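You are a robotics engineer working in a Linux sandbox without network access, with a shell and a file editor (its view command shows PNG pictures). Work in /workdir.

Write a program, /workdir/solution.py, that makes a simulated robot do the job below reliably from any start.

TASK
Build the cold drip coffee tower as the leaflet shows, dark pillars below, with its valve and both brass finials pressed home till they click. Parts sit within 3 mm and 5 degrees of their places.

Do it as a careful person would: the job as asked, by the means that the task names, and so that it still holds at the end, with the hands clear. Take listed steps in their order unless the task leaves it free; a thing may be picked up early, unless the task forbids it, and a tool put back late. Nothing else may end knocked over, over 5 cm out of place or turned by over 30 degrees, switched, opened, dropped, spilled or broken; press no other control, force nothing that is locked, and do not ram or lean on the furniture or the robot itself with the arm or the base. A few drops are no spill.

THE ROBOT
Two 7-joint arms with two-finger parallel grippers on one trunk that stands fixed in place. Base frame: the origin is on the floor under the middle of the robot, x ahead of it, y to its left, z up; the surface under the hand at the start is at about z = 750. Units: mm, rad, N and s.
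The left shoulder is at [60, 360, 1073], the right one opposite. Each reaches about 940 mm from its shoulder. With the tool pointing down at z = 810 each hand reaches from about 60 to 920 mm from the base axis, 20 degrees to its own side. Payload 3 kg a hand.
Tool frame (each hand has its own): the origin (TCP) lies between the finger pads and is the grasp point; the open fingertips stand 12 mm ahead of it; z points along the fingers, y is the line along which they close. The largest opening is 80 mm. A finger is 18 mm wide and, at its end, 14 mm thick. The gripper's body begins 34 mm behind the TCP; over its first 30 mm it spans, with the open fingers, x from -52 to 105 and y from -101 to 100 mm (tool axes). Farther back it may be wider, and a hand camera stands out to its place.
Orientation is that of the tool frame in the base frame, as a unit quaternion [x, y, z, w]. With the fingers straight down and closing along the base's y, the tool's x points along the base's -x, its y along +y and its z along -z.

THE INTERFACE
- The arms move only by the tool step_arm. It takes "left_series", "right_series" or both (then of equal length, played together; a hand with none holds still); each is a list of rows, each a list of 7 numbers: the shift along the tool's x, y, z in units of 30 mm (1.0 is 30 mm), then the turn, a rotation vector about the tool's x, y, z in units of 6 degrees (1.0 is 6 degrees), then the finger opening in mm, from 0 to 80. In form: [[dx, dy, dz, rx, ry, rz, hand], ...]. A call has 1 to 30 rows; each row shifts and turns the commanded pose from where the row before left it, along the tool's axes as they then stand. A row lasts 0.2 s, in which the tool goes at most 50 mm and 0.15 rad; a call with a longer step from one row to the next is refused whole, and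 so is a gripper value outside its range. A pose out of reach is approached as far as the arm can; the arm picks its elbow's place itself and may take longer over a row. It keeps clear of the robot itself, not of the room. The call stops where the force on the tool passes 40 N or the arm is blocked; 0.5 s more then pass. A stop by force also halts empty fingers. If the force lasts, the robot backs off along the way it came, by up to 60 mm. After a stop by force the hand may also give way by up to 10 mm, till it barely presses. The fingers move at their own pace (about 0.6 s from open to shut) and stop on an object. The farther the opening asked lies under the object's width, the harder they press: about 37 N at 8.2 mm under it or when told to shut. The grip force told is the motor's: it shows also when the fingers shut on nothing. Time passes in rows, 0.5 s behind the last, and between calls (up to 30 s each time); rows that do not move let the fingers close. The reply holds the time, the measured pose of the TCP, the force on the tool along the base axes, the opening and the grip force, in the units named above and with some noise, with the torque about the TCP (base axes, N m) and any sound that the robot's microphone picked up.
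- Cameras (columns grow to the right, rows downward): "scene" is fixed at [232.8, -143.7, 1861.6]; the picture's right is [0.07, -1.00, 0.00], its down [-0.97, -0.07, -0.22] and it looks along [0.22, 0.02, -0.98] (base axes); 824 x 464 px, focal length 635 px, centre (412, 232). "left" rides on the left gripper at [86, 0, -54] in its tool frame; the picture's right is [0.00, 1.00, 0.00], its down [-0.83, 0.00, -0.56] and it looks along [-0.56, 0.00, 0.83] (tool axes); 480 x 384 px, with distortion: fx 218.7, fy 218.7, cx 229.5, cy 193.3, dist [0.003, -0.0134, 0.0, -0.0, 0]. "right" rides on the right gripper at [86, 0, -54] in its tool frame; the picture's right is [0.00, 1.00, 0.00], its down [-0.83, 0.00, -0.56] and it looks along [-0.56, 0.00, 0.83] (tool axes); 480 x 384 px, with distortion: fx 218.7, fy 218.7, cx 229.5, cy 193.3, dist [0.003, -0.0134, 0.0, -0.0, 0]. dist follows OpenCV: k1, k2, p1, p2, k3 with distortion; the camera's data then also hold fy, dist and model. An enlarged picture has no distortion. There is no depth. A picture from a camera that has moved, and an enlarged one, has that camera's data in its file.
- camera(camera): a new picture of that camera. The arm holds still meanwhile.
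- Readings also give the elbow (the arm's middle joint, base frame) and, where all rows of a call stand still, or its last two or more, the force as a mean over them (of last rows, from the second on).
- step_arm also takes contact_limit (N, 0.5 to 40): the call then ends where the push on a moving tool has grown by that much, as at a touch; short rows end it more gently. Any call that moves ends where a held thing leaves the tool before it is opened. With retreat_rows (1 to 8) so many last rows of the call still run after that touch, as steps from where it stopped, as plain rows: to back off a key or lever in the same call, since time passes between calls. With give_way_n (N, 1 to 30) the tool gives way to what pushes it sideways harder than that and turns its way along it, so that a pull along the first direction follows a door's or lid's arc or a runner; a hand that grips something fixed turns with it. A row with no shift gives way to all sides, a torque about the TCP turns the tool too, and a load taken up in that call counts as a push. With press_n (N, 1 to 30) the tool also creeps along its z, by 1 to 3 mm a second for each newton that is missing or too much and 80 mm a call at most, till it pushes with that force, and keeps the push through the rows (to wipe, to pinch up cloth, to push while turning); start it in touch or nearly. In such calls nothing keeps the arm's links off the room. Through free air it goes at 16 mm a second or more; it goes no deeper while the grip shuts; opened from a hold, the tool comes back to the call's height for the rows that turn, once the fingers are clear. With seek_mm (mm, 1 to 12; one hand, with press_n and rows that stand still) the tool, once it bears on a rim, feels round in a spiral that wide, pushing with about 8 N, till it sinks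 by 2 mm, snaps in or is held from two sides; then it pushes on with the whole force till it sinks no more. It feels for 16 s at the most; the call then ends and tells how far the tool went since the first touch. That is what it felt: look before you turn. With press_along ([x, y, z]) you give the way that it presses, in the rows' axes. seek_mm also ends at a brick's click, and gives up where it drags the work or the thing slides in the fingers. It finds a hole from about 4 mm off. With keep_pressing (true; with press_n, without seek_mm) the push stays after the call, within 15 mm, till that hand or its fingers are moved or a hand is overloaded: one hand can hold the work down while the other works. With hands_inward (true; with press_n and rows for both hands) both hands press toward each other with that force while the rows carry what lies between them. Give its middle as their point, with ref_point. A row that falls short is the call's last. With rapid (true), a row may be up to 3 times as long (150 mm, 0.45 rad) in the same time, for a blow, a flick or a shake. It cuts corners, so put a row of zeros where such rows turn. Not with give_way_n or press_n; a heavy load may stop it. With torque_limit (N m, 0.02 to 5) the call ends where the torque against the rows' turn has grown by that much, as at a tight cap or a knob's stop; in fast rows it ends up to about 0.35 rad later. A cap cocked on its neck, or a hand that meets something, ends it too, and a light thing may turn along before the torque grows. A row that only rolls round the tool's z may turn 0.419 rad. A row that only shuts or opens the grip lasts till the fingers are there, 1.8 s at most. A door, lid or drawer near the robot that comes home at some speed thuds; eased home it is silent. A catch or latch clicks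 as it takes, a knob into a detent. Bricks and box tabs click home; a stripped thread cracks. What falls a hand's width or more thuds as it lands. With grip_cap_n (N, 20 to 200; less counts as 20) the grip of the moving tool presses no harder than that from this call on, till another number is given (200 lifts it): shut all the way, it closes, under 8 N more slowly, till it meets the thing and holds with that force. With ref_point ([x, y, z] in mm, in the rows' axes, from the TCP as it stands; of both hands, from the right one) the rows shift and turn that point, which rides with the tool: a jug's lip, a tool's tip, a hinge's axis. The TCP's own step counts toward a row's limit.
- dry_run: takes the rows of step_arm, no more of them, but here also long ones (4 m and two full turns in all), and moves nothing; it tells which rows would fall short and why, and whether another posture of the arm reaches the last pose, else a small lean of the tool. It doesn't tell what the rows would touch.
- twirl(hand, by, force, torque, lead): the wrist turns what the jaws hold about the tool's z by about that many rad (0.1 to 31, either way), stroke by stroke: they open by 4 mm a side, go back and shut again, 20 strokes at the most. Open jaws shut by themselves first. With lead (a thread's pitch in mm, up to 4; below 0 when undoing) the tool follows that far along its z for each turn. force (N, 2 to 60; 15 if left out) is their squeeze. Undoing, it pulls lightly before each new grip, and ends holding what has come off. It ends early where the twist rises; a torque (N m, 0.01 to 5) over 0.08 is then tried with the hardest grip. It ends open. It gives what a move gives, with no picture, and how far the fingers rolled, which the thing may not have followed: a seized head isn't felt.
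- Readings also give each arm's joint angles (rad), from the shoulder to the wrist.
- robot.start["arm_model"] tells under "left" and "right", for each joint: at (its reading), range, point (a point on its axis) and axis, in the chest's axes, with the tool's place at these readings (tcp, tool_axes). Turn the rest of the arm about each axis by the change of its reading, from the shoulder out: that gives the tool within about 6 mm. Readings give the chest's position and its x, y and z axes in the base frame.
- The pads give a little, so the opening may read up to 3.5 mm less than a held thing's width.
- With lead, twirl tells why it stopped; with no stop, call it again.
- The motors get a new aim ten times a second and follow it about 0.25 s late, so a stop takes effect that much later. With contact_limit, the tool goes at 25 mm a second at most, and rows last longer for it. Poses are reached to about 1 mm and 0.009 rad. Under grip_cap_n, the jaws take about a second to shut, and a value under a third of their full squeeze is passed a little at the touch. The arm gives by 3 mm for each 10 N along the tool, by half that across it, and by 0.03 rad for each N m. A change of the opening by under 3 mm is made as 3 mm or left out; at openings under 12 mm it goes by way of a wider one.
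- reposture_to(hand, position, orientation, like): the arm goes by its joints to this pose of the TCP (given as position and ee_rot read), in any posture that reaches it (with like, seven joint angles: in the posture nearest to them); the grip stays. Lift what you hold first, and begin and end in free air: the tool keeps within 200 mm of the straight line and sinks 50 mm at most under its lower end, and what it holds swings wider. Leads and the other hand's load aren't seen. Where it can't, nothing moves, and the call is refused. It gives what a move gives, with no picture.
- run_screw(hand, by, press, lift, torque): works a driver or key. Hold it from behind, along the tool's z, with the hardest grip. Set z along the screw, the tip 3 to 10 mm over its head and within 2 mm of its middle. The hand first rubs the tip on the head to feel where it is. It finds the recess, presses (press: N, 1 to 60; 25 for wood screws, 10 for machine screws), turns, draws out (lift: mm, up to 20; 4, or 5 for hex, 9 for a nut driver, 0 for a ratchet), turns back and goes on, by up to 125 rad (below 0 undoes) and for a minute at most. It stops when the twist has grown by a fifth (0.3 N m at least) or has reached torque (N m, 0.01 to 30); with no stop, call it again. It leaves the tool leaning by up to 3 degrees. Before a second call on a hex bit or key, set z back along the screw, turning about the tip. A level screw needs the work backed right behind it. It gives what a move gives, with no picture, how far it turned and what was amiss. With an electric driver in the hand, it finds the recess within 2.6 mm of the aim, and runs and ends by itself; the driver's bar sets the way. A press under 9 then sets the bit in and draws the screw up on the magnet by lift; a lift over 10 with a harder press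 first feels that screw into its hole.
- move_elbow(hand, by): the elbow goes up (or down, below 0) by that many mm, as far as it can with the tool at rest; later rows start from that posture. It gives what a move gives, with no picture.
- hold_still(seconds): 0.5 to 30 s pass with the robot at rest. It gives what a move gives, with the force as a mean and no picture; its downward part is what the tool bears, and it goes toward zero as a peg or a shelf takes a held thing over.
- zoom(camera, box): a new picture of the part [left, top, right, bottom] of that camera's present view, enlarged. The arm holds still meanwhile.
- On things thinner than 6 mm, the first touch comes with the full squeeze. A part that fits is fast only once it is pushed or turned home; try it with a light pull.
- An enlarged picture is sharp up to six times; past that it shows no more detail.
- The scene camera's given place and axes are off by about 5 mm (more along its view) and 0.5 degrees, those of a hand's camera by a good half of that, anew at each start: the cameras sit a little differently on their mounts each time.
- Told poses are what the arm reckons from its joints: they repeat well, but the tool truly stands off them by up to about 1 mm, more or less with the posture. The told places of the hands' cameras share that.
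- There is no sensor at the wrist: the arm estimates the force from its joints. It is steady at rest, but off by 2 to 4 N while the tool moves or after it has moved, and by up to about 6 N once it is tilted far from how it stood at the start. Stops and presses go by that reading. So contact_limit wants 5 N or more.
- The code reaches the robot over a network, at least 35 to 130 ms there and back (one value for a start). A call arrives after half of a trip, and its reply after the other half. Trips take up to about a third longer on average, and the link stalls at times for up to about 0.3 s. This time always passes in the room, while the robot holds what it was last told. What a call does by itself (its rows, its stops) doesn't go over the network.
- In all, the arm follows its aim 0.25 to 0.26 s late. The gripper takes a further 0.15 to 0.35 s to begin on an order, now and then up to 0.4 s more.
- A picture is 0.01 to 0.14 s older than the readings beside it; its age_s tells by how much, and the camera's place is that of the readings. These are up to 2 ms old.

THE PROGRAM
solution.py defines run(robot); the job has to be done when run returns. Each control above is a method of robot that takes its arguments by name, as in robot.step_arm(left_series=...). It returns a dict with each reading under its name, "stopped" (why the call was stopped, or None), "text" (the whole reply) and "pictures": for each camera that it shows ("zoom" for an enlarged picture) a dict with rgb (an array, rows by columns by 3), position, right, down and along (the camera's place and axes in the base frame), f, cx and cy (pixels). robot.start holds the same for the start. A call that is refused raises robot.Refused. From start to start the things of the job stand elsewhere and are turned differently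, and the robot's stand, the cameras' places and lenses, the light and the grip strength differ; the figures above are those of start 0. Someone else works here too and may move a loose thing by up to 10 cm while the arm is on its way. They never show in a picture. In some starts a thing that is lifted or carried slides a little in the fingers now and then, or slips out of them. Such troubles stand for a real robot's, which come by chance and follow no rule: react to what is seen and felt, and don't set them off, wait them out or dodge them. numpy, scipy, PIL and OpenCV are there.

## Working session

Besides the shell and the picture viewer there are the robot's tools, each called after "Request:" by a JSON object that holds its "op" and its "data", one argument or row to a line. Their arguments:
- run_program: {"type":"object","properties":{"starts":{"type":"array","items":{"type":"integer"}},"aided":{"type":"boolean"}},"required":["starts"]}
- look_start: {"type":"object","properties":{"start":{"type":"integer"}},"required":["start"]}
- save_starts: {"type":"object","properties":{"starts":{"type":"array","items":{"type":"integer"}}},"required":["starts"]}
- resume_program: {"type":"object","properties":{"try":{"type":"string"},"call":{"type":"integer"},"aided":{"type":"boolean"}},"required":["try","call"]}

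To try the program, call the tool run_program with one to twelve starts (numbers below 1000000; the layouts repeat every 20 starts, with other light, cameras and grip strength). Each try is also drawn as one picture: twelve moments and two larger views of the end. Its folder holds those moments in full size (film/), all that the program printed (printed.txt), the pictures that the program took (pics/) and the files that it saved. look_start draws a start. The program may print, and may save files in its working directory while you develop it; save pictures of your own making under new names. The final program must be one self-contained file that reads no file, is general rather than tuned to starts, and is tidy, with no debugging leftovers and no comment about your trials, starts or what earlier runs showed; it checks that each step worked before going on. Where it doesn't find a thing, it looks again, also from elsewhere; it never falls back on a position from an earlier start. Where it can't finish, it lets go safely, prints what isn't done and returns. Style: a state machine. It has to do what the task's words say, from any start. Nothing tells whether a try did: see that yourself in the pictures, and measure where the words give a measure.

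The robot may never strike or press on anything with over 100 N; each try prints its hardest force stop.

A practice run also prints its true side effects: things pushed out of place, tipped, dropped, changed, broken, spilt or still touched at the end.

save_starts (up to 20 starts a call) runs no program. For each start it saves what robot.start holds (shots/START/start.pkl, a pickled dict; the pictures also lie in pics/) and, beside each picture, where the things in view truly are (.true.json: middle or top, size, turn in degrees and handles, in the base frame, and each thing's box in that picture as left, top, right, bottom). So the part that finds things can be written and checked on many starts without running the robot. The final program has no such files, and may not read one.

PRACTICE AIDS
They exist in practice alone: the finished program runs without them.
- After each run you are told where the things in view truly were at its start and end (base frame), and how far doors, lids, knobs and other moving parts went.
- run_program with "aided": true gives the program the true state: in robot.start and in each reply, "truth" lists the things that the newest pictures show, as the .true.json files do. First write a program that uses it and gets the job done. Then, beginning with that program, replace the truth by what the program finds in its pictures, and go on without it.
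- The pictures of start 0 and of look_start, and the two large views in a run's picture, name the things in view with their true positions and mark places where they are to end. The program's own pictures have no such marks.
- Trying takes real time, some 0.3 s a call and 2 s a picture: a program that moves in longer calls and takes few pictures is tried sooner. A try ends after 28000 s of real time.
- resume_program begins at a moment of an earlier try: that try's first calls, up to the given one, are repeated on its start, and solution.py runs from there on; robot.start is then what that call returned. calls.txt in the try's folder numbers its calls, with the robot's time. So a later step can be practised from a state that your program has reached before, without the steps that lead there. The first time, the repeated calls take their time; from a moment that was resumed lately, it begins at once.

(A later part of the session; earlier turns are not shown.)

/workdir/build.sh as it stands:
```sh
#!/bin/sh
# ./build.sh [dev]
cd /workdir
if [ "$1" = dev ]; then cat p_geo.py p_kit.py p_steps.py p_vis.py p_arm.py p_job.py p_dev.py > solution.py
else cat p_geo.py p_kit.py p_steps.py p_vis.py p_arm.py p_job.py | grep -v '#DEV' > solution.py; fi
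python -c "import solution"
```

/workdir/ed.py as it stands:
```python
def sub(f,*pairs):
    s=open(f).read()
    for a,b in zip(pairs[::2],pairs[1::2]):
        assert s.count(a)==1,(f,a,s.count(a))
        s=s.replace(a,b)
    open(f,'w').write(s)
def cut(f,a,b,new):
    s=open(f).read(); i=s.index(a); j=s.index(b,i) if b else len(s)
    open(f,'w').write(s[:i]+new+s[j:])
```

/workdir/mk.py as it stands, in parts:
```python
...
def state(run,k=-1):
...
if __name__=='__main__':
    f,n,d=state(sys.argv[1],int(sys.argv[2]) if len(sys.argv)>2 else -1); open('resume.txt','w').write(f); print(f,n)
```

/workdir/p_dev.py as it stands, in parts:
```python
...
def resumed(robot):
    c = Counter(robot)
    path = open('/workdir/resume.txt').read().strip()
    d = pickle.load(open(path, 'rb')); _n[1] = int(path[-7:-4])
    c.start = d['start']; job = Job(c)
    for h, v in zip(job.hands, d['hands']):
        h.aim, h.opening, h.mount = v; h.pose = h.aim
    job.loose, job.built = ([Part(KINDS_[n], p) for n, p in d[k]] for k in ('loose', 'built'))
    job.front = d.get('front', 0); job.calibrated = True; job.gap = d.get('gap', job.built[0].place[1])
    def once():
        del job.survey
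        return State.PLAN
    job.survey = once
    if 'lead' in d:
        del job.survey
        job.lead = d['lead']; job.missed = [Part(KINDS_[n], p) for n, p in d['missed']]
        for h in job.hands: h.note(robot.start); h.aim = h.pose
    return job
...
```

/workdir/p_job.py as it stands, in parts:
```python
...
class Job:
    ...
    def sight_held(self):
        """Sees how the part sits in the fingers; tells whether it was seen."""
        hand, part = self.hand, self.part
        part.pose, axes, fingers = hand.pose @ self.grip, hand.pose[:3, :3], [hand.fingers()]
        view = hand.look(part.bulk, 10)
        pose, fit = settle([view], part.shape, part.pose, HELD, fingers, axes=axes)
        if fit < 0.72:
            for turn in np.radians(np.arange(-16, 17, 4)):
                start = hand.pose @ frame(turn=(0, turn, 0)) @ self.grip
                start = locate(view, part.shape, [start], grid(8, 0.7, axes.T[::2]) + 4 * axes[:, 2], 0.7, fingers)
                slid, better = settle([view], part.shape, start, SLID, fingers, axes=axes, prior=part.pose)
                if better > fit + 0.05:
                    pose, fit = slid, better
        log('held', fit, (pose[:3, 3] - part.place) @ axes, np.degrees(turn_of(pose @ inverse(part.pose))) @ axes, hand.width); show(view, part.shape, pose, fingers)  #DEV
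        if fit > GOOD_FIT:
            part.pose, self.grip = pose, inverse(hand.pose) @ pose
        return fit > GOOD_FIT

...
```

```bash
cd /workdir && python - <<'E'
from ed import *
sub('p_job.py','''        if fit < 0.72:
''','''        if fit < 0.9:
''')
sub('p_dev.py',"""    path = open('/workdir/resume.txt').read().strip()
""","""    path = min((l.split() for l in open('/workdir/resume.txt')), key=lambda l: abs(float(l[1]) - robot.start['t']))[0]
""")
open('mk.py','a').write('')
sub('mk.py',"""    f,n,d=state(sys.argv[1],int(sys.argv[2]) if len(sys.argv)>2 else -1); open('resume.txt','w').write(f); print(f,n)
""","""    out=open('resume.txt','w')
    for a in sys.argv[1:]:
        run,k=(a+':-1').split(':')[:2]; f,n,d=state(run,int(k)); t=[l.split()[1] for l in open(run+'/calls.txt') if l.split()[0]==str(n)][0]
        print(f,t,file=out); print(run,n,t)
""")
E
./build.sh dev; python mk.py runs/041_start301 runs/041_start308 runs/041_start311 runs/041_start302 runs/041_start309
```

```text
runs/041_start301 307 468.0
runs/041_start308 150 232.3
runs/041_start311 595 1038.2
runs/041_start302 558 992.4
runs/041_start309 490 808.8
```

Request:
{"op": "resume_program", "data": {
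  "try": "runs/041_start301",
  "call": 307
}}

```text
start 301: the program ran to its end; ended at 948 s after 250 calls; force stops 0; side effects: none; picture: runs/042_start301/film.png
truly, at the start (base frame, mm): drip tower foot middle [511.0, -105.0, 766.0], turned -98.0 degrees; tower deck middle [463.0, 278.0, 766.0], turned -90.0 degrees; tower deck middle [379.0, 278.0, 766.0], turned -90.0 degrees; long dark pillar middle [467.0, 162.0, 812.0], turned -90.0 degrees; long dark pillar middle [467.0, 98.0, 812.0], turned -90.0 degrees; short pale pillar middle [401.0, 162.0, 802.0], turned -90.0 degrees; short pale pillar middle [401.0, 98.0, 802.0], turned -90.0 degrees; white drip spreader middle [327.0, 102.0, 762.0], turned -90.0 degrees; glass carafe middle [432.0, -284.0, 786.0], turned -87.0 degrees; black drip catcher middle [328.0, -289.0, 762.0], turned -87.0 degrees; glass brew cylinder middle [437.0, -383.0, 782.0], turned -87.0 degrees; steel coffee filter middle [333.0, -389.0, 778.0], turned -87.0 degrees; glass water tank middle [442.0, -487.0, 785.0], turned -87.0 degrees; wooden tank cover middle [338.0, -492.0, 765.0], turned -87.0 degrees; brass finial middle [313.0, 328.0, 767.0], turned -90.0 degrees; brass finial middle [313.0, 266.0, 767.0], turned -90.0 degrees
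truly, at the end (base frame, mm): drip tower foot middle [511.0, -105.0, 766.0], turned -98.0 degrees; tower deck middle [511.0, -105.0, 863.0], turned -98.0 degrees; tower deck middle [510.0, -104.0, 945.0], turned -98.0 degrees; long dark pillar middle [502.0, -166.0, 824.0], turned -91.0 degrees; long dark pillar middle [520.0, -44.0, 824.0], turned -60.0 degrees; short pale pillar middle [502.0, -166.0, 916.0], turned 91.0 degrees; short pale pillar middle [519.0, -44.0, 916.0], turned -59.0 degrees; white drip spreader middle [513.0, -106.0, 920.0], turned -135.0 degrees; glass carafe middle [510.0, -105.0, 798.0], turned -90.0 degrees; black drip catcher middle [510.0, -105.0, 831.0], turned -54.0 degrees; glass brew cylinder middle [512.0, -105.0, 882.0], turned -87.0 degrees; steel coffee filter middle [512.0, -106.0, 894.0], turned -87.0 degrees; glass water tank middle [511.0, -104.0, 967.0], turned -87.0 degrees; wooden tank cover middle [511.0, -104.0, 1002.0], turned -87.0 degrees; brass finial middle [502.0, -166.0, 963.0], turned -86.0 degrees; brass finial middle [519.0, -44.0, 963.0], turned -61.0 degrees
Step 11: a move was stopped (stopped in row 6 (right hand): the force on the tool changed by as much as was asked; the commanded pose now lies on the row's line, as far along as the tool got).
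Step 11: a move was stopped (stopped in row 6 (left hand): the force on the tool changed by as much as was asked; the commanded pose now lies on the row's line, as far along as the tool got).
Step 11: a move was stopped (stopped in row 6 (right hand): the force on the tool changed by as much as was asked; the commanded pose now lies on the row's line, as far along as the tool got).
Step 11: the fingers don't get down to the pale pillar.
Step 11: a move was stopped (stopped in row 6 (right hand): the force on the tool changed by as much as was asked; the commanded pose now lies on the row's line, as far along as the tool got).
The tower is built.
```

Request:
{"op": "resume_program", "data": {
  "try": "runs/041_start311",
  "call": 595
}}

```text
start 311: the program ran to its end; ended at 2576 s after 285 calls; force stops 0; side effects: none; picture: runs/043_start311/film.png
truly, at the start (base frame, mm): drip tower foot middle [506.0, 96.0, 766.0], turned -89.0 degrees; tower deck middle [463.0, 478.0, 766.0], turned -90.0 degrees; tower deck middle [379.0, 478.0, 766.0], turned -90.0 degrees; long dark pillar middle [467.0, 362.0, 812.0], turned -90.0 degrees; long dark pillar middle [467.0, 298.0, 812.0], turned -90.0 degrees; short pale pillar middle [401.0, 362.0, 802.0], turned -90.0 degrees; short pale pillar middle [401.0, 298.0, 802.0], turned -90.0 degrees; white drip spreader middle [327.0, 302.0, 762.0], turned -90.0 degrees; glass carafe middle [436.0, -85.0, 786.0], turned -90.0 degrees; black drip catcher middle [332.0, -85.0, 762.0], turned -90.0 degrees; glass brew cylinder middle [437.0, -185.0, 782.0], turned -90.0 degrees; steel coffee filter middle [333.0, -185.0, 778.0], turned -90.0 degrees; glass water tank middle [437.0, -289.0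, 785.0], turned -90.0 degrees; wooden tank cover middle [333.0, -289.0, 765.0], turned -90.0 degrees; brass finial middle [313.0, 528.0, 767.0], turned -90.0 degrees; brass finial middle [313.0, 466.0, 767.0], turned -90.0 degrees
truly, at the end (base frame, mm): drip tower foot middle [506.0, 96.0, 766.0], turned -89.0 degrees; tower deck middle [507.0, 95.0, 863.0], turned -90.0 degrees; tower deck middle [507.0, 95.0, 945.0], turned -89.0 degrees; long dark pillar middle [507.0, 34.0, 824.0], turned -90.0 degrees; long dark pillar middle [506.0, 158.0, 824.0], turned -69.0 degrees; short pale pillar middle [508.0, 34.0, 916.0], turned -92.0 degrees; short pale pillar middle [506.0, 158.0, 916.0], turned -117.0 degrees; white drip spreader middle [506.0, 96.0, 920.0], turned -133.0 degrees; glass carafe middle [506.0, 96.0, 798.0], turned -90.0 degrees; black drip catcher middle [506.0, 96.0, 831.0], turned -138.0 degrees; glass brew cylinder middle [506.0, 96.0, 882.0], turned -93.0 degrees; steel coffee filter middle [506.0, 96.0, 894.0], turned -87.0 degrees; glass water tank middle [506.0, 96.0, 967.0], turned -87.0 degrees; wooden tank cover middle [333.0, -289.0, 765.0], turned -90.0 degrees; brass finial middle [508.0, 34.0, 963.0], turned -112.0 degrees; brass finial middle [506.0, 158.0, 963.0], turned -123.0 degrees
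ow's line, as far along as the tool got).
Step 16: a move was stopped (stopped in row 15 (left hand): the force on the tool changed by as much as was asked; the commanded pose now lies on the row's line, as far along as the tool got).
Step 16: a move was stopped (stopped in row 15 (left hand): the force on the tool changed by as much as was asked; the commanded pose now lies on the row's line, as far along as the tool got).
Step 16: a move was stopped (stopped in row 15 (left hand): the force on the tool changed by as much as was asked; the commanded pose now lies on the row's line, as far along as the tool got).
Step 16: a move was stopped (stopped in row 15 (left hand): the force on the tool changed by as much as was asked; the commanded pose now lies on the row's line, as far along as the tool got).
Step 16: a move was stopped (stopped in row 15 (left hand): the force on the tool changed by as much as was asked; the commanded pose now lies on the row's line, as far along as the tool got).
Step 16: a move was stopped (stopped in row 15 (left hand): the force on the tool changed by as much as was asked; the commanded pose now lies on the row's line, as far along as the tool got).
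Step 16: a move was stopped (stopped in row 15 (left hand): the force on the tool changed by as much as was asked; the commanded pose now lies on the row's line, as far along as the tool got).
Step 16: a move was stopped (stopped in row 15 (left hand): the force on the tool changed by as much as was asked; the commanded pose now lies on the row's line, as far along as the tool got).
Step 16: a move was stopped (stopped in row 16 (left hand): the force on the tool changed by as much as was asked; the commanded pose now lies on the row's line, as far along as the tool got).
Step 16: a move was stopped (stopped in row 15 (left hand): the force on the tool changed by as much as was asked; the commanded pose now lies on the row's line, as far along as the tool got).
Step 16: the valve is not to be taken as it rests.
Step 16: the valve seems to be out of reach.
Step 16: a move was stopped (stopped in row 14 (left hand): the force on the tool changed by as much as was asked; the commanded pose now lies on the row's line, as far along as the tool got).
Step 16: the valve is not where it was.
Step 16: the valve is not where it was.
Step 16: the valve is not where it was.
Step 16: the valve seems to be out of reach.
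Step 16: the valve seems to be out of reach.
Not done: valve, tank cover.
```

Request:
{"op": "resume_program", "data": {
  "try": "runs/041_start302",
  "call": 558
}}

```text
start 302: the program ran to its end; ended at 1291 s after 94 calls; force stops 0; side effects: none; picture: runs/044_start302/film.png
truly, at the start (base frame, mm): drip tower foot middle [649.0, -49.0, 766.0], turned 2.0 degrees; tower deck middle [599.0, 406.0, 766.0], turned -89.0 degrees; tower deck middle [515.0, 404.0, 766.0], turned -89.0 degrees; long dark pillar middle [606.0, 290.0, 812.0], turned -89.0 degrees; long dark pillar middle [607.0, 226.0, 812.0], turned -89.0 degrees; short pale pillar middle [540.0, 288.0, 802.0], turned -89.0 degrees; short pale pillar middle [541.0, 224.0, 802.0], turned -89.0 degrees; white drip spreader middle [467.0, 227.0, 762.0], turned -89.0 degrees; glass carafe middle [590.0, -199.0, 786.0], turned -88.0 degrees; black drip catcher middle [486.0, -202.0, 762.0], turned -88.0 degrees; glass brew cylinder middle [593.0, -299.0, 782.0], turned -88.0 degrees; steel coffee filter middle [489.0, -302.0, 778.0], turned -88.0 degrees; glass water tank middle [595.0, -403.0, 785.0], turned -88.0 degrees; wooden tank cover middle [491.0, -406.0, 765.0], turned -88.0 degrees; brass finial middle [448.0, 452.0, 767.0], turned -89.0 degrees; brass finial middle [449.0, 390.0, 767.0], turned -89.0 degrees
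truly, at the end (base frame, mm): drip tower foot middle [649.0, -49.0, 766.0], turned 2.0 degrees; tower deck middle [649.0, -49.0, 863.0], turned -179.0 degrees; tower deck middle [649.0, -50.0, 945.0], turned -178.0 degrees; long dark pillar middle [711.0, -47.0, 824.0], turned -89.0 degrees; long dark pillar middle [587.0, -51.0, 824.0], turned -160.0 degrees; short pale pillar middle [587.0, -51.0, 916.0], turned -91.0 degrees; short pale pillar middle [711.0, -47.0, 916.0], turned -58.0 degrees; white drip spreader middle [650.0, -50.0, 920.0], turned -134.0 degrees; glass carafe middle [650.0, -50.0, 798.0], turned -89.0 degrees; black drip catcher middle [649.0, -49.0, 831.0], turned -60.0 degrees; glass brew cylinder middle [649.0, -49.0, 882.0], turned -88.0 degrees; steel coffee filter middle [650.0, -50.0, 894.0], turned -86.0 degrees; glass water tank middle [649.0, -50.0, 967.0], turned -85.0 degrees; wooden tank cover middle [649.0, -50.0, 1002.0], turned -88.0 degrees; brass finial middle [587.0, -51.0, 963.0], turned 159.0 degrees; brass finial middle [711.0, -47.0, 963.0], turned -72.0 degrees
Step 16: the fingers don't get down to the valve.
The tower is built.
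```

```bash
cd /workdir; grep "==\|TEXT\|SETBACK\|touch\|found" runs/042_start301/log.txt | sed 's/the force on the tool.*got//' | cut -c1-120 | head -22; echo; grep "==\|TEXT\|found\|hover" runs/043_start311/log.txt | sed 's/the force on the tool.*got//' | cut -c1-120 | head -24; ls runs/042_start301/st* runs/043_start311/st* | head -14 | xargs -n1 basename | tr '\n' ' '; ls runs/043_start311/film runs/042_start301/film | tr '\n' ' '
```

```text
[318]   found pale pillar 0.92 [465.7  -45.86 766.24]
[320] == pale pillar right -45.00 10.00 0.00 cost 12.13 [ 503.36 -165.97  940.12]
[324] SETBACK a move was stopped (stopped in row 6 (right hand): )
[328] == pale pillar left -45.00 10.00 0.00 cost 16.27 [ 503.36 -165.97  940.12]
[332] SETBACK a move was stopped (stopped in row 6 (left hand): )
[336] == pale pillar right 150.00 40.00 0.00 cost 18.67 [ 503.36 -165.97  941.72]
[340] SETBACK a move was stopped (stopped in row 6 (right hand): )
[343] == pale pillar right 150.00 50.00 0.00 cost 18.90 [ 503.36 -165.97  941.35]
[349] touch [-0.59  0.65 27.66]
[349] SETBACK the fingers don't get down to the pale pillar
[352] == pale pillar right 135.00 50.00 0.00 cost 19.44 [ 503.36 -165.97  941.35]
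[356] SETBACK a move was stopped (stopped in row 6 (right hand): )
[359] == pale pillar right -180.00 50.00 0.00 cost 19.66 [ 503.36 -165.97  941.35]
[386] == deck left 0.04 0.00 -8.11
[414] == finial left -30.00 15.00 -0.00
[434]    TEXT heard: snap [[522.1, -44.6, 972.1]]
[442] == finial left 0.00 20.00 0.00
[466]    TEXT heard: snap [[504.8, -169.1, 966.7]]
[475] == water tank right 0.00 0.00 0.00
[500] == valve left 0.00 0.00 0.00
[523]    TEXT heard: snap [[513.9, -105.9, 1018.5]]
[532] == tank cover right 0.00 10.00 0.00

[605]   found valve 0.75 [441.95 202.22 775.32]
[607] hover 0.69 [ 0.2   1.94 -0.53] 0.69 92.05 exp 1.00
[607] == valve left -61.07 102.05 -90.00 cost 9.91 [353.99 136.59 759.26]
[612] hover 0.56 [-0.04 -0.04 -0.38] 0.56 92.07 exp 1.00
[612] == valve left -61.09 102.07 -90.00 cost 17.91 [353.99 136.59 759.24]
[617] hover 0.59 [ 0.12 -0.11 -0.4 ] 0.59 92.09 exp 1.00
[617] == valve left -61.20 102.09 -90.00 cost 26.05 [353.99 136.59 759.21]
[622] hover 0.56 [-0.17  0.22 -0.37] 0.56 92.11 exp 1.00
[622] == valve left -61.05 102.11 -90.00 cost 33.83 [353.99 136.59 759.19]
[627] hover 0.59 [ 0.52 -0.86 -0.34] 0.59 92.13 exp 1.00
[627] == valve left -61.06 102.13 -90.00 cost 42.48 [353.99 136.59 759.17]
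[632] hover 0.65 [-0.04  0.05 -0.13] 0.65 92.12 exp 1.00
[632] == valve left -61.32 102.12 -90.00 cost 50.47 [353.99 136.59 759.17]
[637] hover 0.64 [-0.2   0.1   0.03] 0.64 92.10 exp 1.00
[637] == valve left -61.36 102.10 -90.00 cost 58.32 [353.99 136.59 759.19]
[642] hover 0.61 [-0.06 -0.11  0.01] 0.61 92.08 exp 1.00
[642] == valve left -61.46 102.08 -90.00 cost 66.33 [353.99 136.59 759.23]
[647] hover 0.60 [ 0.1   0.08 -0.13] 0.60 92.07 exp 1.00
[647] == valve left -61.25 102.07 -90.00 cost 74.26 [353.99 136.59 759.23]
[652] hover 0.61 [ 0.11  0.11 -0.23] 0.61 92.07 exp 1.00
[652] == valve left -61.19 102.07 -90.00 cost 82.21 [353.99 136.59 759.23]
[657] hover 0.58 [ 0.04  0.14 -0.15] 0.58 92.07 exp 1.00
[657] == valve left -61.20 102.07 -90.00 cost 90.13 [353.99 136.59 759.24]
[662] hover 0.58 [-0.01 -0.23 -0.11] 0.58 92.05 exp 1.00
st318.pkl st325.pkl st333.pkl st341.pkl st350.pkl st357.pkl st383.pkl st410.pkl st440.pkl st472.pkl st497.pkl st529.pkl st556.pkl st605.pkl runs/042_start301/film: 00_0s.png 01_31s.png 02_74s.png 03_142s.png 04_183s.png 05_228s.png 06_301s.png 07_380s.png 08_472s.png 09_607s.png 10_789s.png 11_948s.png  runs/043_start311/film: 00_0s.png 01_59s.png 02_154s.png 03_216s.png 04_374s.png 05_514s.png 06_825s.png 07_1164s.png 08_1469s.png 09_1781s.png 10_2224s.png 11_2576s.png 
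```

```bash
cd /workdir && ls && wc -l p_*.py final039.py solution.py && md5sum final039.py solution.py
```

```text
bak
bak034
bak039
build.sh
dv.py
e1.py
e2.py
ed.py
final039.py
hook_crowd.py
hook_drop.py
hook_drop2.py
hook_drop3.py
hookcfg.json
lp.py
m0.pkl
m0b.pkl
m10.pkl
m200.pkl
mk.py
mont.py
old_job.py
p_arm.py
p_dev.py
p_geo.py
p_job.py
p_kit.py
p_steps.py
p_vis.py
pics
resume.txt
runs
shots
sm.py
solution.py
st474.pkl
start0
t1.py
t10.py
t11.py
t12.py
t13.py
t14.py
t15.py
t16.py
t17.py
t18.py
t19.py
t2.py
t20.py
t21.py
t22.py
t23.py
t24.py
t25.py
t26.py
t27.py
t3.py
t4.py
t5.py
t6.py
t7.py
t8.py
t9.py
tab.py
v
v200.pkl
xlib.py
   222 p_arm.py
    64 p_dev.py
   273 p_geo.py
   759 p_job.py
    51 p_kit.py
   100 p_steps.py
   269 p_vis.py
  1599 final039.py
  1738 solution.py
  5075 total
e9e709b16b81c607b56041e36dfc1634  final039.py
72018358e2f5108b89a4a8cb1130aafa  solution.py
```

```bash
cd /workdir && cat p_geo.py p_kit.py p_steps.py
```

```text
"""Builds the cold drip coffee tower, part by part, in the leaflet's order.

The hand cameras find the parts by matching their outlines, and are calibrated on the tower's foot. For each step a
state machine (class Job) looks at the part, takes it, sights it in the fingers and sights its seat, lowers it by
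touch, presses it home if it has to click, and checks how it sits. A part that is gone or has slipped is looked for.
"""

from enum import Enum, auto
from itertools import product
from operator import itemgetter
from typing import NamedTuple

import cv2
import numpy as np
from scipy.spatial.distance import cdist
from scipy.spatial.transform import Rotation

UP = np.array([0.0, 0.0, 1.0])
TABLE = 750.0


# --------------------------------------------------------------------------
# Frames
# --------------------------------------------------------------------------

def frame(place=(0, 0, 0), turn=(0, 0, 0)):
    """A 4x4 frame from a place and a rotation vector or matrix."""
    result = np.eye(4)
    turn = np.asarray(turn, float)
    result[:3, :3] = turn if turn.ndim == 2 else Rotation.from_rotvec(turn).as_matrix()
    result[:3, 3] = place
    return result


def inverse(pose):
    return frame(-pose[:3, :3].T @ pose[:3, 3], pose[:3, :3].T)


def carry(pose, points):
    return np.asarray(points, float) @ pose[:3, :3].T + pose[:3, 3]


def lowest(pose, points):
    return carry(pose, points)[:, 2].min()


def shifted(pose, by):
    return frame(by) @ pose


def turn_of(pose):
    return Rotation.from_matrix(pose[:3, :3]).as_rotvec()


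def yaw_of(pose):
    return np.arctan2(pose[1, 0], pose[0, 0])


def tilt_of(pose):
    return np.degrees(np.arccos(np.clip(pose[2, 2], -1, 1)))


def unit(vectors):
    return vectors / np.maximum(np.linalg.norm(vectors, axis=-1, keepdims=True), 1e-9)


def yaws(*degrees):
    """Turns about the vertical, as rotation vectors."""
    return np.radians(degrees)[:, None] * UP


def wrapped(angle, period=2 * np.pi):
    return (angle + period / 2) % period - period / 2


# --------------------------------------------------------------------------
# Solids: each tells its outline as seen from an eye, and what it hides
# --------------------------------------------------------------------------

def circle(radius, z, step, at=(0, 0)):
    count = int(np.clip(2 * np.pi * radius / step, 12, 120))
    angles = (np.arange(count) + 0.5) * 2 * np.pi / count
    out = np.stack([np.cos(angles), np.sin(angles), 0 * angles], 1)
    return out * radius + [at[0], at[1], z], np.cross(UP, out), out


def line(start, end, step):
    start, end = np.asarray(start, float), np.asarray(end, float)
    count = max(1, int(np.linalg.norm(end - start) / step))
    along = (np.arange(count)[:, None] + 0.5) / count
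    return start + along * (end - start), np.tile(unit(end - start), (count, 1))


class Turned:
    """A turned solid. Its profile runs from the axis at the bottom outward and round to the top."""

    def __init__(self, stuff, profile, at=(0, 0)):
        self.stuff = stuff
        self.profile = np.array(profile, float)
        self.at = np.array([at[0], at[1], 0.0])
        self.run = np.diff(self.profile, axis=0)
        self.normals = unit(self.run[:, ::-1] * [1, -1])

    def outline(self, eye, step):
        """Yields points, tangents, the outward normals, and a weight."""
        eye = eye - self.at
        for k in range(1, len(self.profile) - 1):
            radius, z = self.profile[k]
            before, after = self.normals[k - 1], self.normals[k]
            convex = before[0] * after[1] - before[1] * after[0] > 0
            points, tangents, out = circle(radius, z, step)
            facing = [np.sum((out * n[0] + UP * n[1]) * (eye - points), 1) > 0 for n in (before, after)]
            normals = unit(out * (before + after)[0] + UP * (before + after)[1])
            if convex:
                rim = facing[0] ^ facing[1]
                yield points[rim] + self.at, tangents[rim], normals[rim], 1.0
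            if before @ after < 0.75 and convex:
                crease = facing[0] & facing[1]
                yield points[crease] + self.at, tangents[crease], normals[crease], 0.4
        reach, bearing = np.hypot(eye[0], eye[1]), np.arctan2(eye[1], eye[0])
        for low, high, normal in zip(self.profile, self.profile[1:], self.normals):
            if normal[0] < 0.3 or np.linalg.norm(high - low) < 2:
                continue
            cosine = (normal @ low - normal[1] * eye[2]) / max(normal[0] * reach, 1e-6)
            if abs(cosine) < 1:
                for angle in bearing + np.arccos(cosine) * np.array([-1, 1]):
                    out = np.array([np.cos(angle), np.sin(angle), 0])
                    points, tangents = line(out * low[0] + UP * low[1], out * high[0] + UP * high[1], step)
                    yield points + self.at, tangents, np.tile(out * normal[0] + UP * normal[1], (len(points), 1)), 1.0

    def hides(self, points, eye):
        start, way = points - self.at, eye - points
        hidden = np.zeros(len(points), bool)
        flat_way, flat_start = np.sum(way[:, :2] ** 2, 1), np.sum(start[:, :2] ** 2, 1)
        mixed = np.sum(way[:, :2] * start[:, :2], 1)
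        with np.errstate(all="ignore"):
            for (r0, z0), (r1, z1) in zip(self.profile, self.profile[1:]):
                if z0 == z1:
                    t = (z0 - start[:, 2]) / way[:, 2]
                    radius = np.sqrt(flat_start + 2 * mixed * t + flat_way * t * t)
                    hidden |= (t > 0) & (t < 1) & ((radius - r0) * (radius - r1) <= 0)
                    continue
                slope = (r1 - r0) / (z1 - z0)
                here, rate = r0 + slope * (start[:, 2] - z0), slope * way[:, 2]
                a, b, c = flat_way - rate ** 2, mixed - here * rate, flat_start - here ** 2
                for sign in (-1, 1):
                    t = (-b + sign * np.sqrt(b * b - a * c)) / a
                    z = start[:, 2] + t * way[:, 2]
                    hidden |= (t > 0) & (t < 1) & ((z - z0) * (z - z1) <= 0)
        return hidden

    def skin(self, step):
        """Yields points of the surface with their normals."""
        for low, high, normal in zip(self.profile, self.profile[1:], self.normals):
            if np.linalg.norm(high - low) > 2:
                for radius, z in line(low, high, step)[0]:
                    points, _, out = circle(radius, z, step)
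                    yield points + self.at, out * normal[0] + UP * normal[1]


class Board:
    """A block with upright round holes, given as (x, radius)."""

    def __init__(self, stuff, low, high, holes=()):
        self.stuff, self.holes = stuff, holes
        self.low, self.high = np.array(low, float), np.array(high, float)

    def outline(self, eye, step):
        ends = np.array([self.low, self.high])
        for axis in range(3):
            one, two = (axis + 1) % 3, (axis + 2) % 3
            for i, j in ((0, 0), (0, 1), (1, 0), (1, 1)):
                edge, normal = ends.copy(), np.zeros(3)
                edge[:, one], edge[:, two] = ends[i, one], ends[j, two]
                normal[one], normal[two] = 2 * i - 1, 2 * j - 1
                faces = int(np.sum(normal * (eye - edge[0]) > 0))
                if faces:
                    points, tangents = line(*edge, 2 * step)
                    yield points, tangents, np.tile(unit(normal), (len(points), 1)), 1.0 if faces == 1 else 0.4
        for x, radius in self.holes:
            for z, side in ((self.low[2], -1), (self.high[2], 1)):
                points, tangents, out = circle(radius, z, step, (x, 0))
                yield points, tangents, unit(UP * side - out), 1.0

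    def hides(self, points, eye):
        way = eye - points
        way[np.abs(way) < 1e-9] = 1e-9
        cuts = np.stack([(self.low - points) / way, (self.high - points) / way])
        enter, leave = np.maximum(cuts.min(0).max(1), 0), np.minimum(cuts.max(0).min(1), 1)
        hidden = enter < leave
        for x, radius in self.holes:
            inside = [np.linalg.norm((points + way * t[:, None])[:, :2] - [x, 0], axis=1) < radius
                      for t in (enter, leave)]
            hidden &= ~(inside[0] & inside[1])
        return hidden

    def skin(self, step):
        x, y = np.meshgrid(*(np.arange(self.low[k] + 3, self.high[k] - 2, 2 * step) for k in (0, 1)))
        solid = np.ones(x.shape, bool)
        for at, radius in self.holes:
            solid &= np.hypot(x - at, y) > radius + 2
        for z, side in ((self.low[2], -1), (self.high[2], 1)):
            points = np.stack([x[solid], y[solid], np.full(solid.sum(), z)], 1)
            yield points, np.tile(UP * side, (len(points), 1))


class Bands:
    """The painted bands of a clear glass, given as (radius, lower edge, upper edge)."""

    def __init__(self, stuff, bands):
        self.stuff, self.bands = stuff, bands

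    def outline(self, eye, step):
        for radius, low, high in self.bands:
            for z, side in ((low, -1), (high, 1)):
                points, tangents, out = circle(radius, z, 1.5 * step)
                broad = np.abs(np.sum(out * unit(eye - points), 1)) > 0.15
                yield points[broad], tangents[broad], np.tile(UP * side, (broad.sum(), 1)), 1.0

    def hides(self, points, eye):
        return np.zeros(len(points), bool)

    def skin(self, step):
        for radius, low, high in self.bands:
            if high - low > 2:
                points, _, out = circle(radius, (low + high) / 2, step)
                yield points, out


class Shape:
    """A part, made of solids, with its origin in the middle of its underside. Clear glass shows no outline."""

    def __init__(self, *solids):
        self.solids = [solid for solid in solids if solid.stuff != "glass"]
        self.bulk = np.concatenate([points for solid in solids for points, _ in solid.skin(4)])
        self.middle, self.length = UP * self.bulk[:, 2].mean(), np.ptp(self.bulk, axis=0).max()

    def on_side(self, propped):
        """The pose in which the shape lies over the origin with its top toward x, and one end propped up by so much."""
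        poses = [frame(turn=(0, tilt, 0)) @ frame(-self.middle) for tilt in np.radians(np.arange(80, 101))]
        pose = max(poses, key=lambda pose: lowest(pose, self.bulk))
        pose = frame(turn=(0, propped / self.length, 0)) @ pose
        return shifted(pose, -UP * lowest(pose, self.bulk))

    def turned(self, pose, turns):
        """The pose turned about the shape's middle by each of these rotation vectors."""
        middle = carry(pose, self.middle)
        return [frame(middle, turn) @ frame(-middle) @ pose for turn in turns]

    def hides(self, pose, points, eye):
        back = inverse(pose)
        points, eye = carry(back, points), carry(back, eye)
        return np.any([solid.hides(points, eye) for solid in self.solids], 0)

    def outline(self, pose, eye, step, others=()):
        """The visible edges: points, tangents, outward normals, weights and stuffs."""
        own_eye = carry(inverse(pose), eye)
        pieces = [(*piece, solid.stuff) for solid in self.solids for piece in solid.outline(own_eye, step)]
        points, tangents, normals = (np.concatenate([p[k] for p in pieces]) @ pose[:3, :3].T for k in range(3))
        points += pose[:3, 3]
        weights, stuffs = (np.concatenate([np.full(len(p[0]), p[k]) for p in pieces]) for k in (3, 4))
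        seen = np.ones(len(points), bool)
        for shape, place in ((self, pose), *others):
            seen &= ~shape.hides(place, points + 0.15 * normals, eye)
        return points[seen], tangents[seen], normals[seen], weights[seen], stuffs[seen]

    def face(self, pose, eye):
        """The points on the surface of the main solid that the eye sees."""
        pieces = list(self.solids[0].skin(2))
        points = carry(pose, np.concatenate([p[0] for p in pieces]))
        normals = np.concatenate([p[1] for p in pieces]) @ pose[:3, :3].T
        facing = np.sum(normals * unit(eye - points), 1) > 0.3
        return points[facing & ~self.hides(pose, points + 0.3 * normals, eye)]


# --------------------------------------------------------------------------
# The kit (mm)
# --------------------------------------------------------------------------

PEG_X = 62.0

# How each stuff stands out from a grey ground, as logarithms: brightness, red over green, green over blue.
COLOURS = {
    "wood": ((-1.4, 0.1, 0.0), (-0.25, 0.45, 0.4)),
    "pale": ((-0.5, -0.02, 0.13), (0.15, 0.25, 0.45)),
    "brass": ((-1.0, 0.05, 0.5), (0.1, 0.45, 1.5)),
    "white": ((-0.2, -0.06, -0.06), (0.5, 0.06, 0.08)),
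    "steel": ((-0.75, -0.06, -0.06), (0.2, 0.06, 0.08)),
    "black": ((-1.8, -0.08, -0.08), (-0.85, 0.08, 0.08)),
    "blue": ((-1.0, -0.3, -0.35), (-0.2, -0.03, -0.05)),
    "paint": ((-1.2, 0.0, 0.0), (-0.15, 0.35, 0.25)),
}


def peg(low, high, x=0.0):
    return Turned("brass", [(3.9, low), (3.9, high - 1.15), (2.75, high), (0, high)], (x, 0))


def pillar(stuff, length):
    return Shape(Turned(stuff, [(0, 0), (11, 0), (11, 9), (9.5, 12), (9.5, length - 12), (11, length - 9),
                                (11, length), (0, length)]), peg(length, length + 24))


FOOT = Shape(Board("wood", (-87.7, -55.7, 3), (87.7, 55.7, 15)),
             Turned("brass", [(33, 15), (33, 22), (31, 22), (29.5, 20.3), (29.5, 15)]),
             peg(15, 32, -PEG_X), peg(15, 32, PEG_X))
DECK = Shape(Board("wood", (-76, -28.5, 0), (76, 28.5, 10), [(-PEG_X, 4.4), (0, 21.5), (PEG_X, 4.4)]))
DARK = pillar("wood", 92)
PALE = pillar("pale", 72)
CARAFE = Shape(Bands("paint", [(29.1, 14.2, 15.8), (29.1, 26.2, 27.8), (29.1, 38.2, 39.8), (23.1, 60.3, 63.3)]),
               Turned("glass", [(29, 0), (29, 48), (23, 56), (23, 64)]))
CYLINDER = Shape(Bands("paint", [(21.1, 3, 6), (25.1, 14.4, 17.6), (21.1, 52.1, 55.1)]),
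                 Turned("glass", [(21, 0), (21, 14), (25, 14), (25, 18), (21, 18), (21, 56)]))
TANK = Shape(Bands("blue", [(31.1, 30.2, 31.8), (31.1, 40.2, 41.8), (31.1, 50.2, 51.8), (31.1, 58.2, 61.3)]),
             Turned("brass", [(0, 3), (7.9, 3), (7.9, 18), (6, 18), (3.8, 15.5), (3.8, 4), (0, 4)]),
             Turned("glass", [(21, 0), (21, 14), (31, 14), (31, 62)]))
CATCHER = Shape(Turned("black", [(4.7, 0), (19, 0), (19, 7), (25, 7), (25, 16), (22, 16), (4.7, 2), (4.7, 0)]))
FILTER = Shape(Turned("steel", [(0, 0), (18, 0), (18, 40), (21, 40), (21, 49), (16.6, 49), (16.6, 2), (0, 2)]))
SPREADER = Shape(Turned("white", [(0, 0), (15.5, 0), (15.5, 7), (21, 7), (21, 16), (18, 16), (18, 7),
                                  (14.1, 7), (14.1, 2), (0, 2)]))
FINIAL = Shape(Turned("brass", [(0, 0), (10, 0), (10, 3), (8.3, 5.5), (10.5, 10.5), (10.5, 20), (9, 22.6),
                                (4.2, 27), (0, 27)]))
VALVE = Shape(Turned("brass", [(0, 0), (3.45, 0), (3.45, 66), (6.9, 66), (7.85, 67), (7.85, 85), (6.85, 86), (0, 86)]))
COVER = Shape(Turned("wood", [(8.6, 0), (27, 0), (27, 7), (31, 7), (31, 10), (14, 13), (14, 23), (8.6, 23), (8.6, 0)]))


class Kind(NamedTuple):
    """A sort of part, and how the fingers take it: at what height, over what width, how far off its middle.

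    A part that can fall over has a side_hold, for when it lies. rest is how high over the table it waits."""
    name: str
    shape: Shape
    hold: float
    width: float
    side_hold: float = None
    aside: float = 0.0
    rest: float = 4.0


class Step(NamedTuple):
    """A step of the leaflet: where the part sits over the foot, how far it goes in, and which steps guide it."""
    kind: Kind
    x: float
    z: float
    depth: float
    guides: tuple = ()
    clicks: bool = False


foot = Kind("foot", FOOT, 0, 0, rest=0)
carafe = Kind("carafe", CARAFE, 32.5, 58, 32.5)
catcher = Kind("drip catcher", CATCHER, 20.5, 50)
dark = Kind("dark pillar", DARK, 90, 22, 82)
deck = Kind("deck", DECK, 13, 56.3, aside=47.9, rest=11)
cylinder = Kind("brew cylinder", CYLINDER, 44, 42, 44)
sieve = Kind("coffee filter", FILTER, 53.5, 42, 47)
spreader = Kind("drip spreader", SPREADER, 20.5, 42)
pale = Kind("pale pillar", PALE, 70, 22, 63)
finial = Kind("finial", FINIAL, 21, 21, 18.5)
tank = Kind("water tank", TANK, 52, 62, 48)
valve = Kind("valve", VALVE, 79, 15.7, 77)
cover = Kind("tank cover", COVER, 26, 28)
BOARDS = {foot: 15.7, deck: 10.0}  # and how high their tops are

STEPS = (
    Step(foot, 0, 0, 0),
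    Step(carafe, 0, 15.7, 7),
    Step(catcher, 0, 72.7, 7, (1,)),
    Step(dark, PEG_X, 15.7, 17),
    Step(dark, -PEG_X, 15.7, 17),
    Step(deck, 0, 108, 24, (3, 4)),
    Step(cylinder, 0, 104, 14),
    Step(sieve, 0, 120, 40, (6,)),
    Step(spreader, 0, 162, 7, (7,)),
    Step(pale, PEG_X, 118, 14, (3,)),
    Step(pale, -PEG_X, 118, 14, (4,)),
    Step(deck, 0, 190.5, 24, (9, 10)),
    Step(finial, PEG_X, 200.5, 14, (9,), clicks=True),
    Step(finial, -PEG_X, 200.5, 14, (10,), clicks=True),
    Step(tank, 0, 186.5, 14),
    Step(valve, 0, 189.8, 14.7, (14,), clicks=True),
    Step(cover, 0, 241.2, 35, (14, 15)),
)


class Part:
    """A part of the kit, with its pose as last seen."""

    def __init__(self, kind, pose):
        self.kind, self.shape, self.pose = kind, kind.shape, pose

    def seen_at(self, pose):
        """Takes a new pose. How a lying part is rolled cannot be seen, so its y axis is kept level."""
        self.pose = pose
        if self.lies:
            axis = pose[:3, 2]
            across = unit(np.cross(UP, axis))
            self.pose = frame(self.place, np.column_stack([np.cross(across, axis), across, axis]))

    @property
    def place(self):
        return self.pose[:3, 3]

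    @property
    def middle(self):
        return carry(self.pose, self.shape.middle)

    @property
    def lies(self):
        return bool(self.kind.side_hold) and tilt_of(self.pose) > 25

    @property
    def bulk(self):
        return carry(self.pose, self.shape.bulk)

    def spans(self, other):
        """Whether the other's middle is within this one, seen from above."""
        return np.linalg.norm(self.bulk[:, :2] - other.middle[:2], axis=1).min() < 6

    def clashes(self, other):
        return self.spans(other) or other.spans(self) or np.linalg.norm((self.middle - other.middle)[:2]) < 20

    def hides(self, other, eye):
        return self.shape.hides(self.pose, other.middle[None], eye)[0]
```

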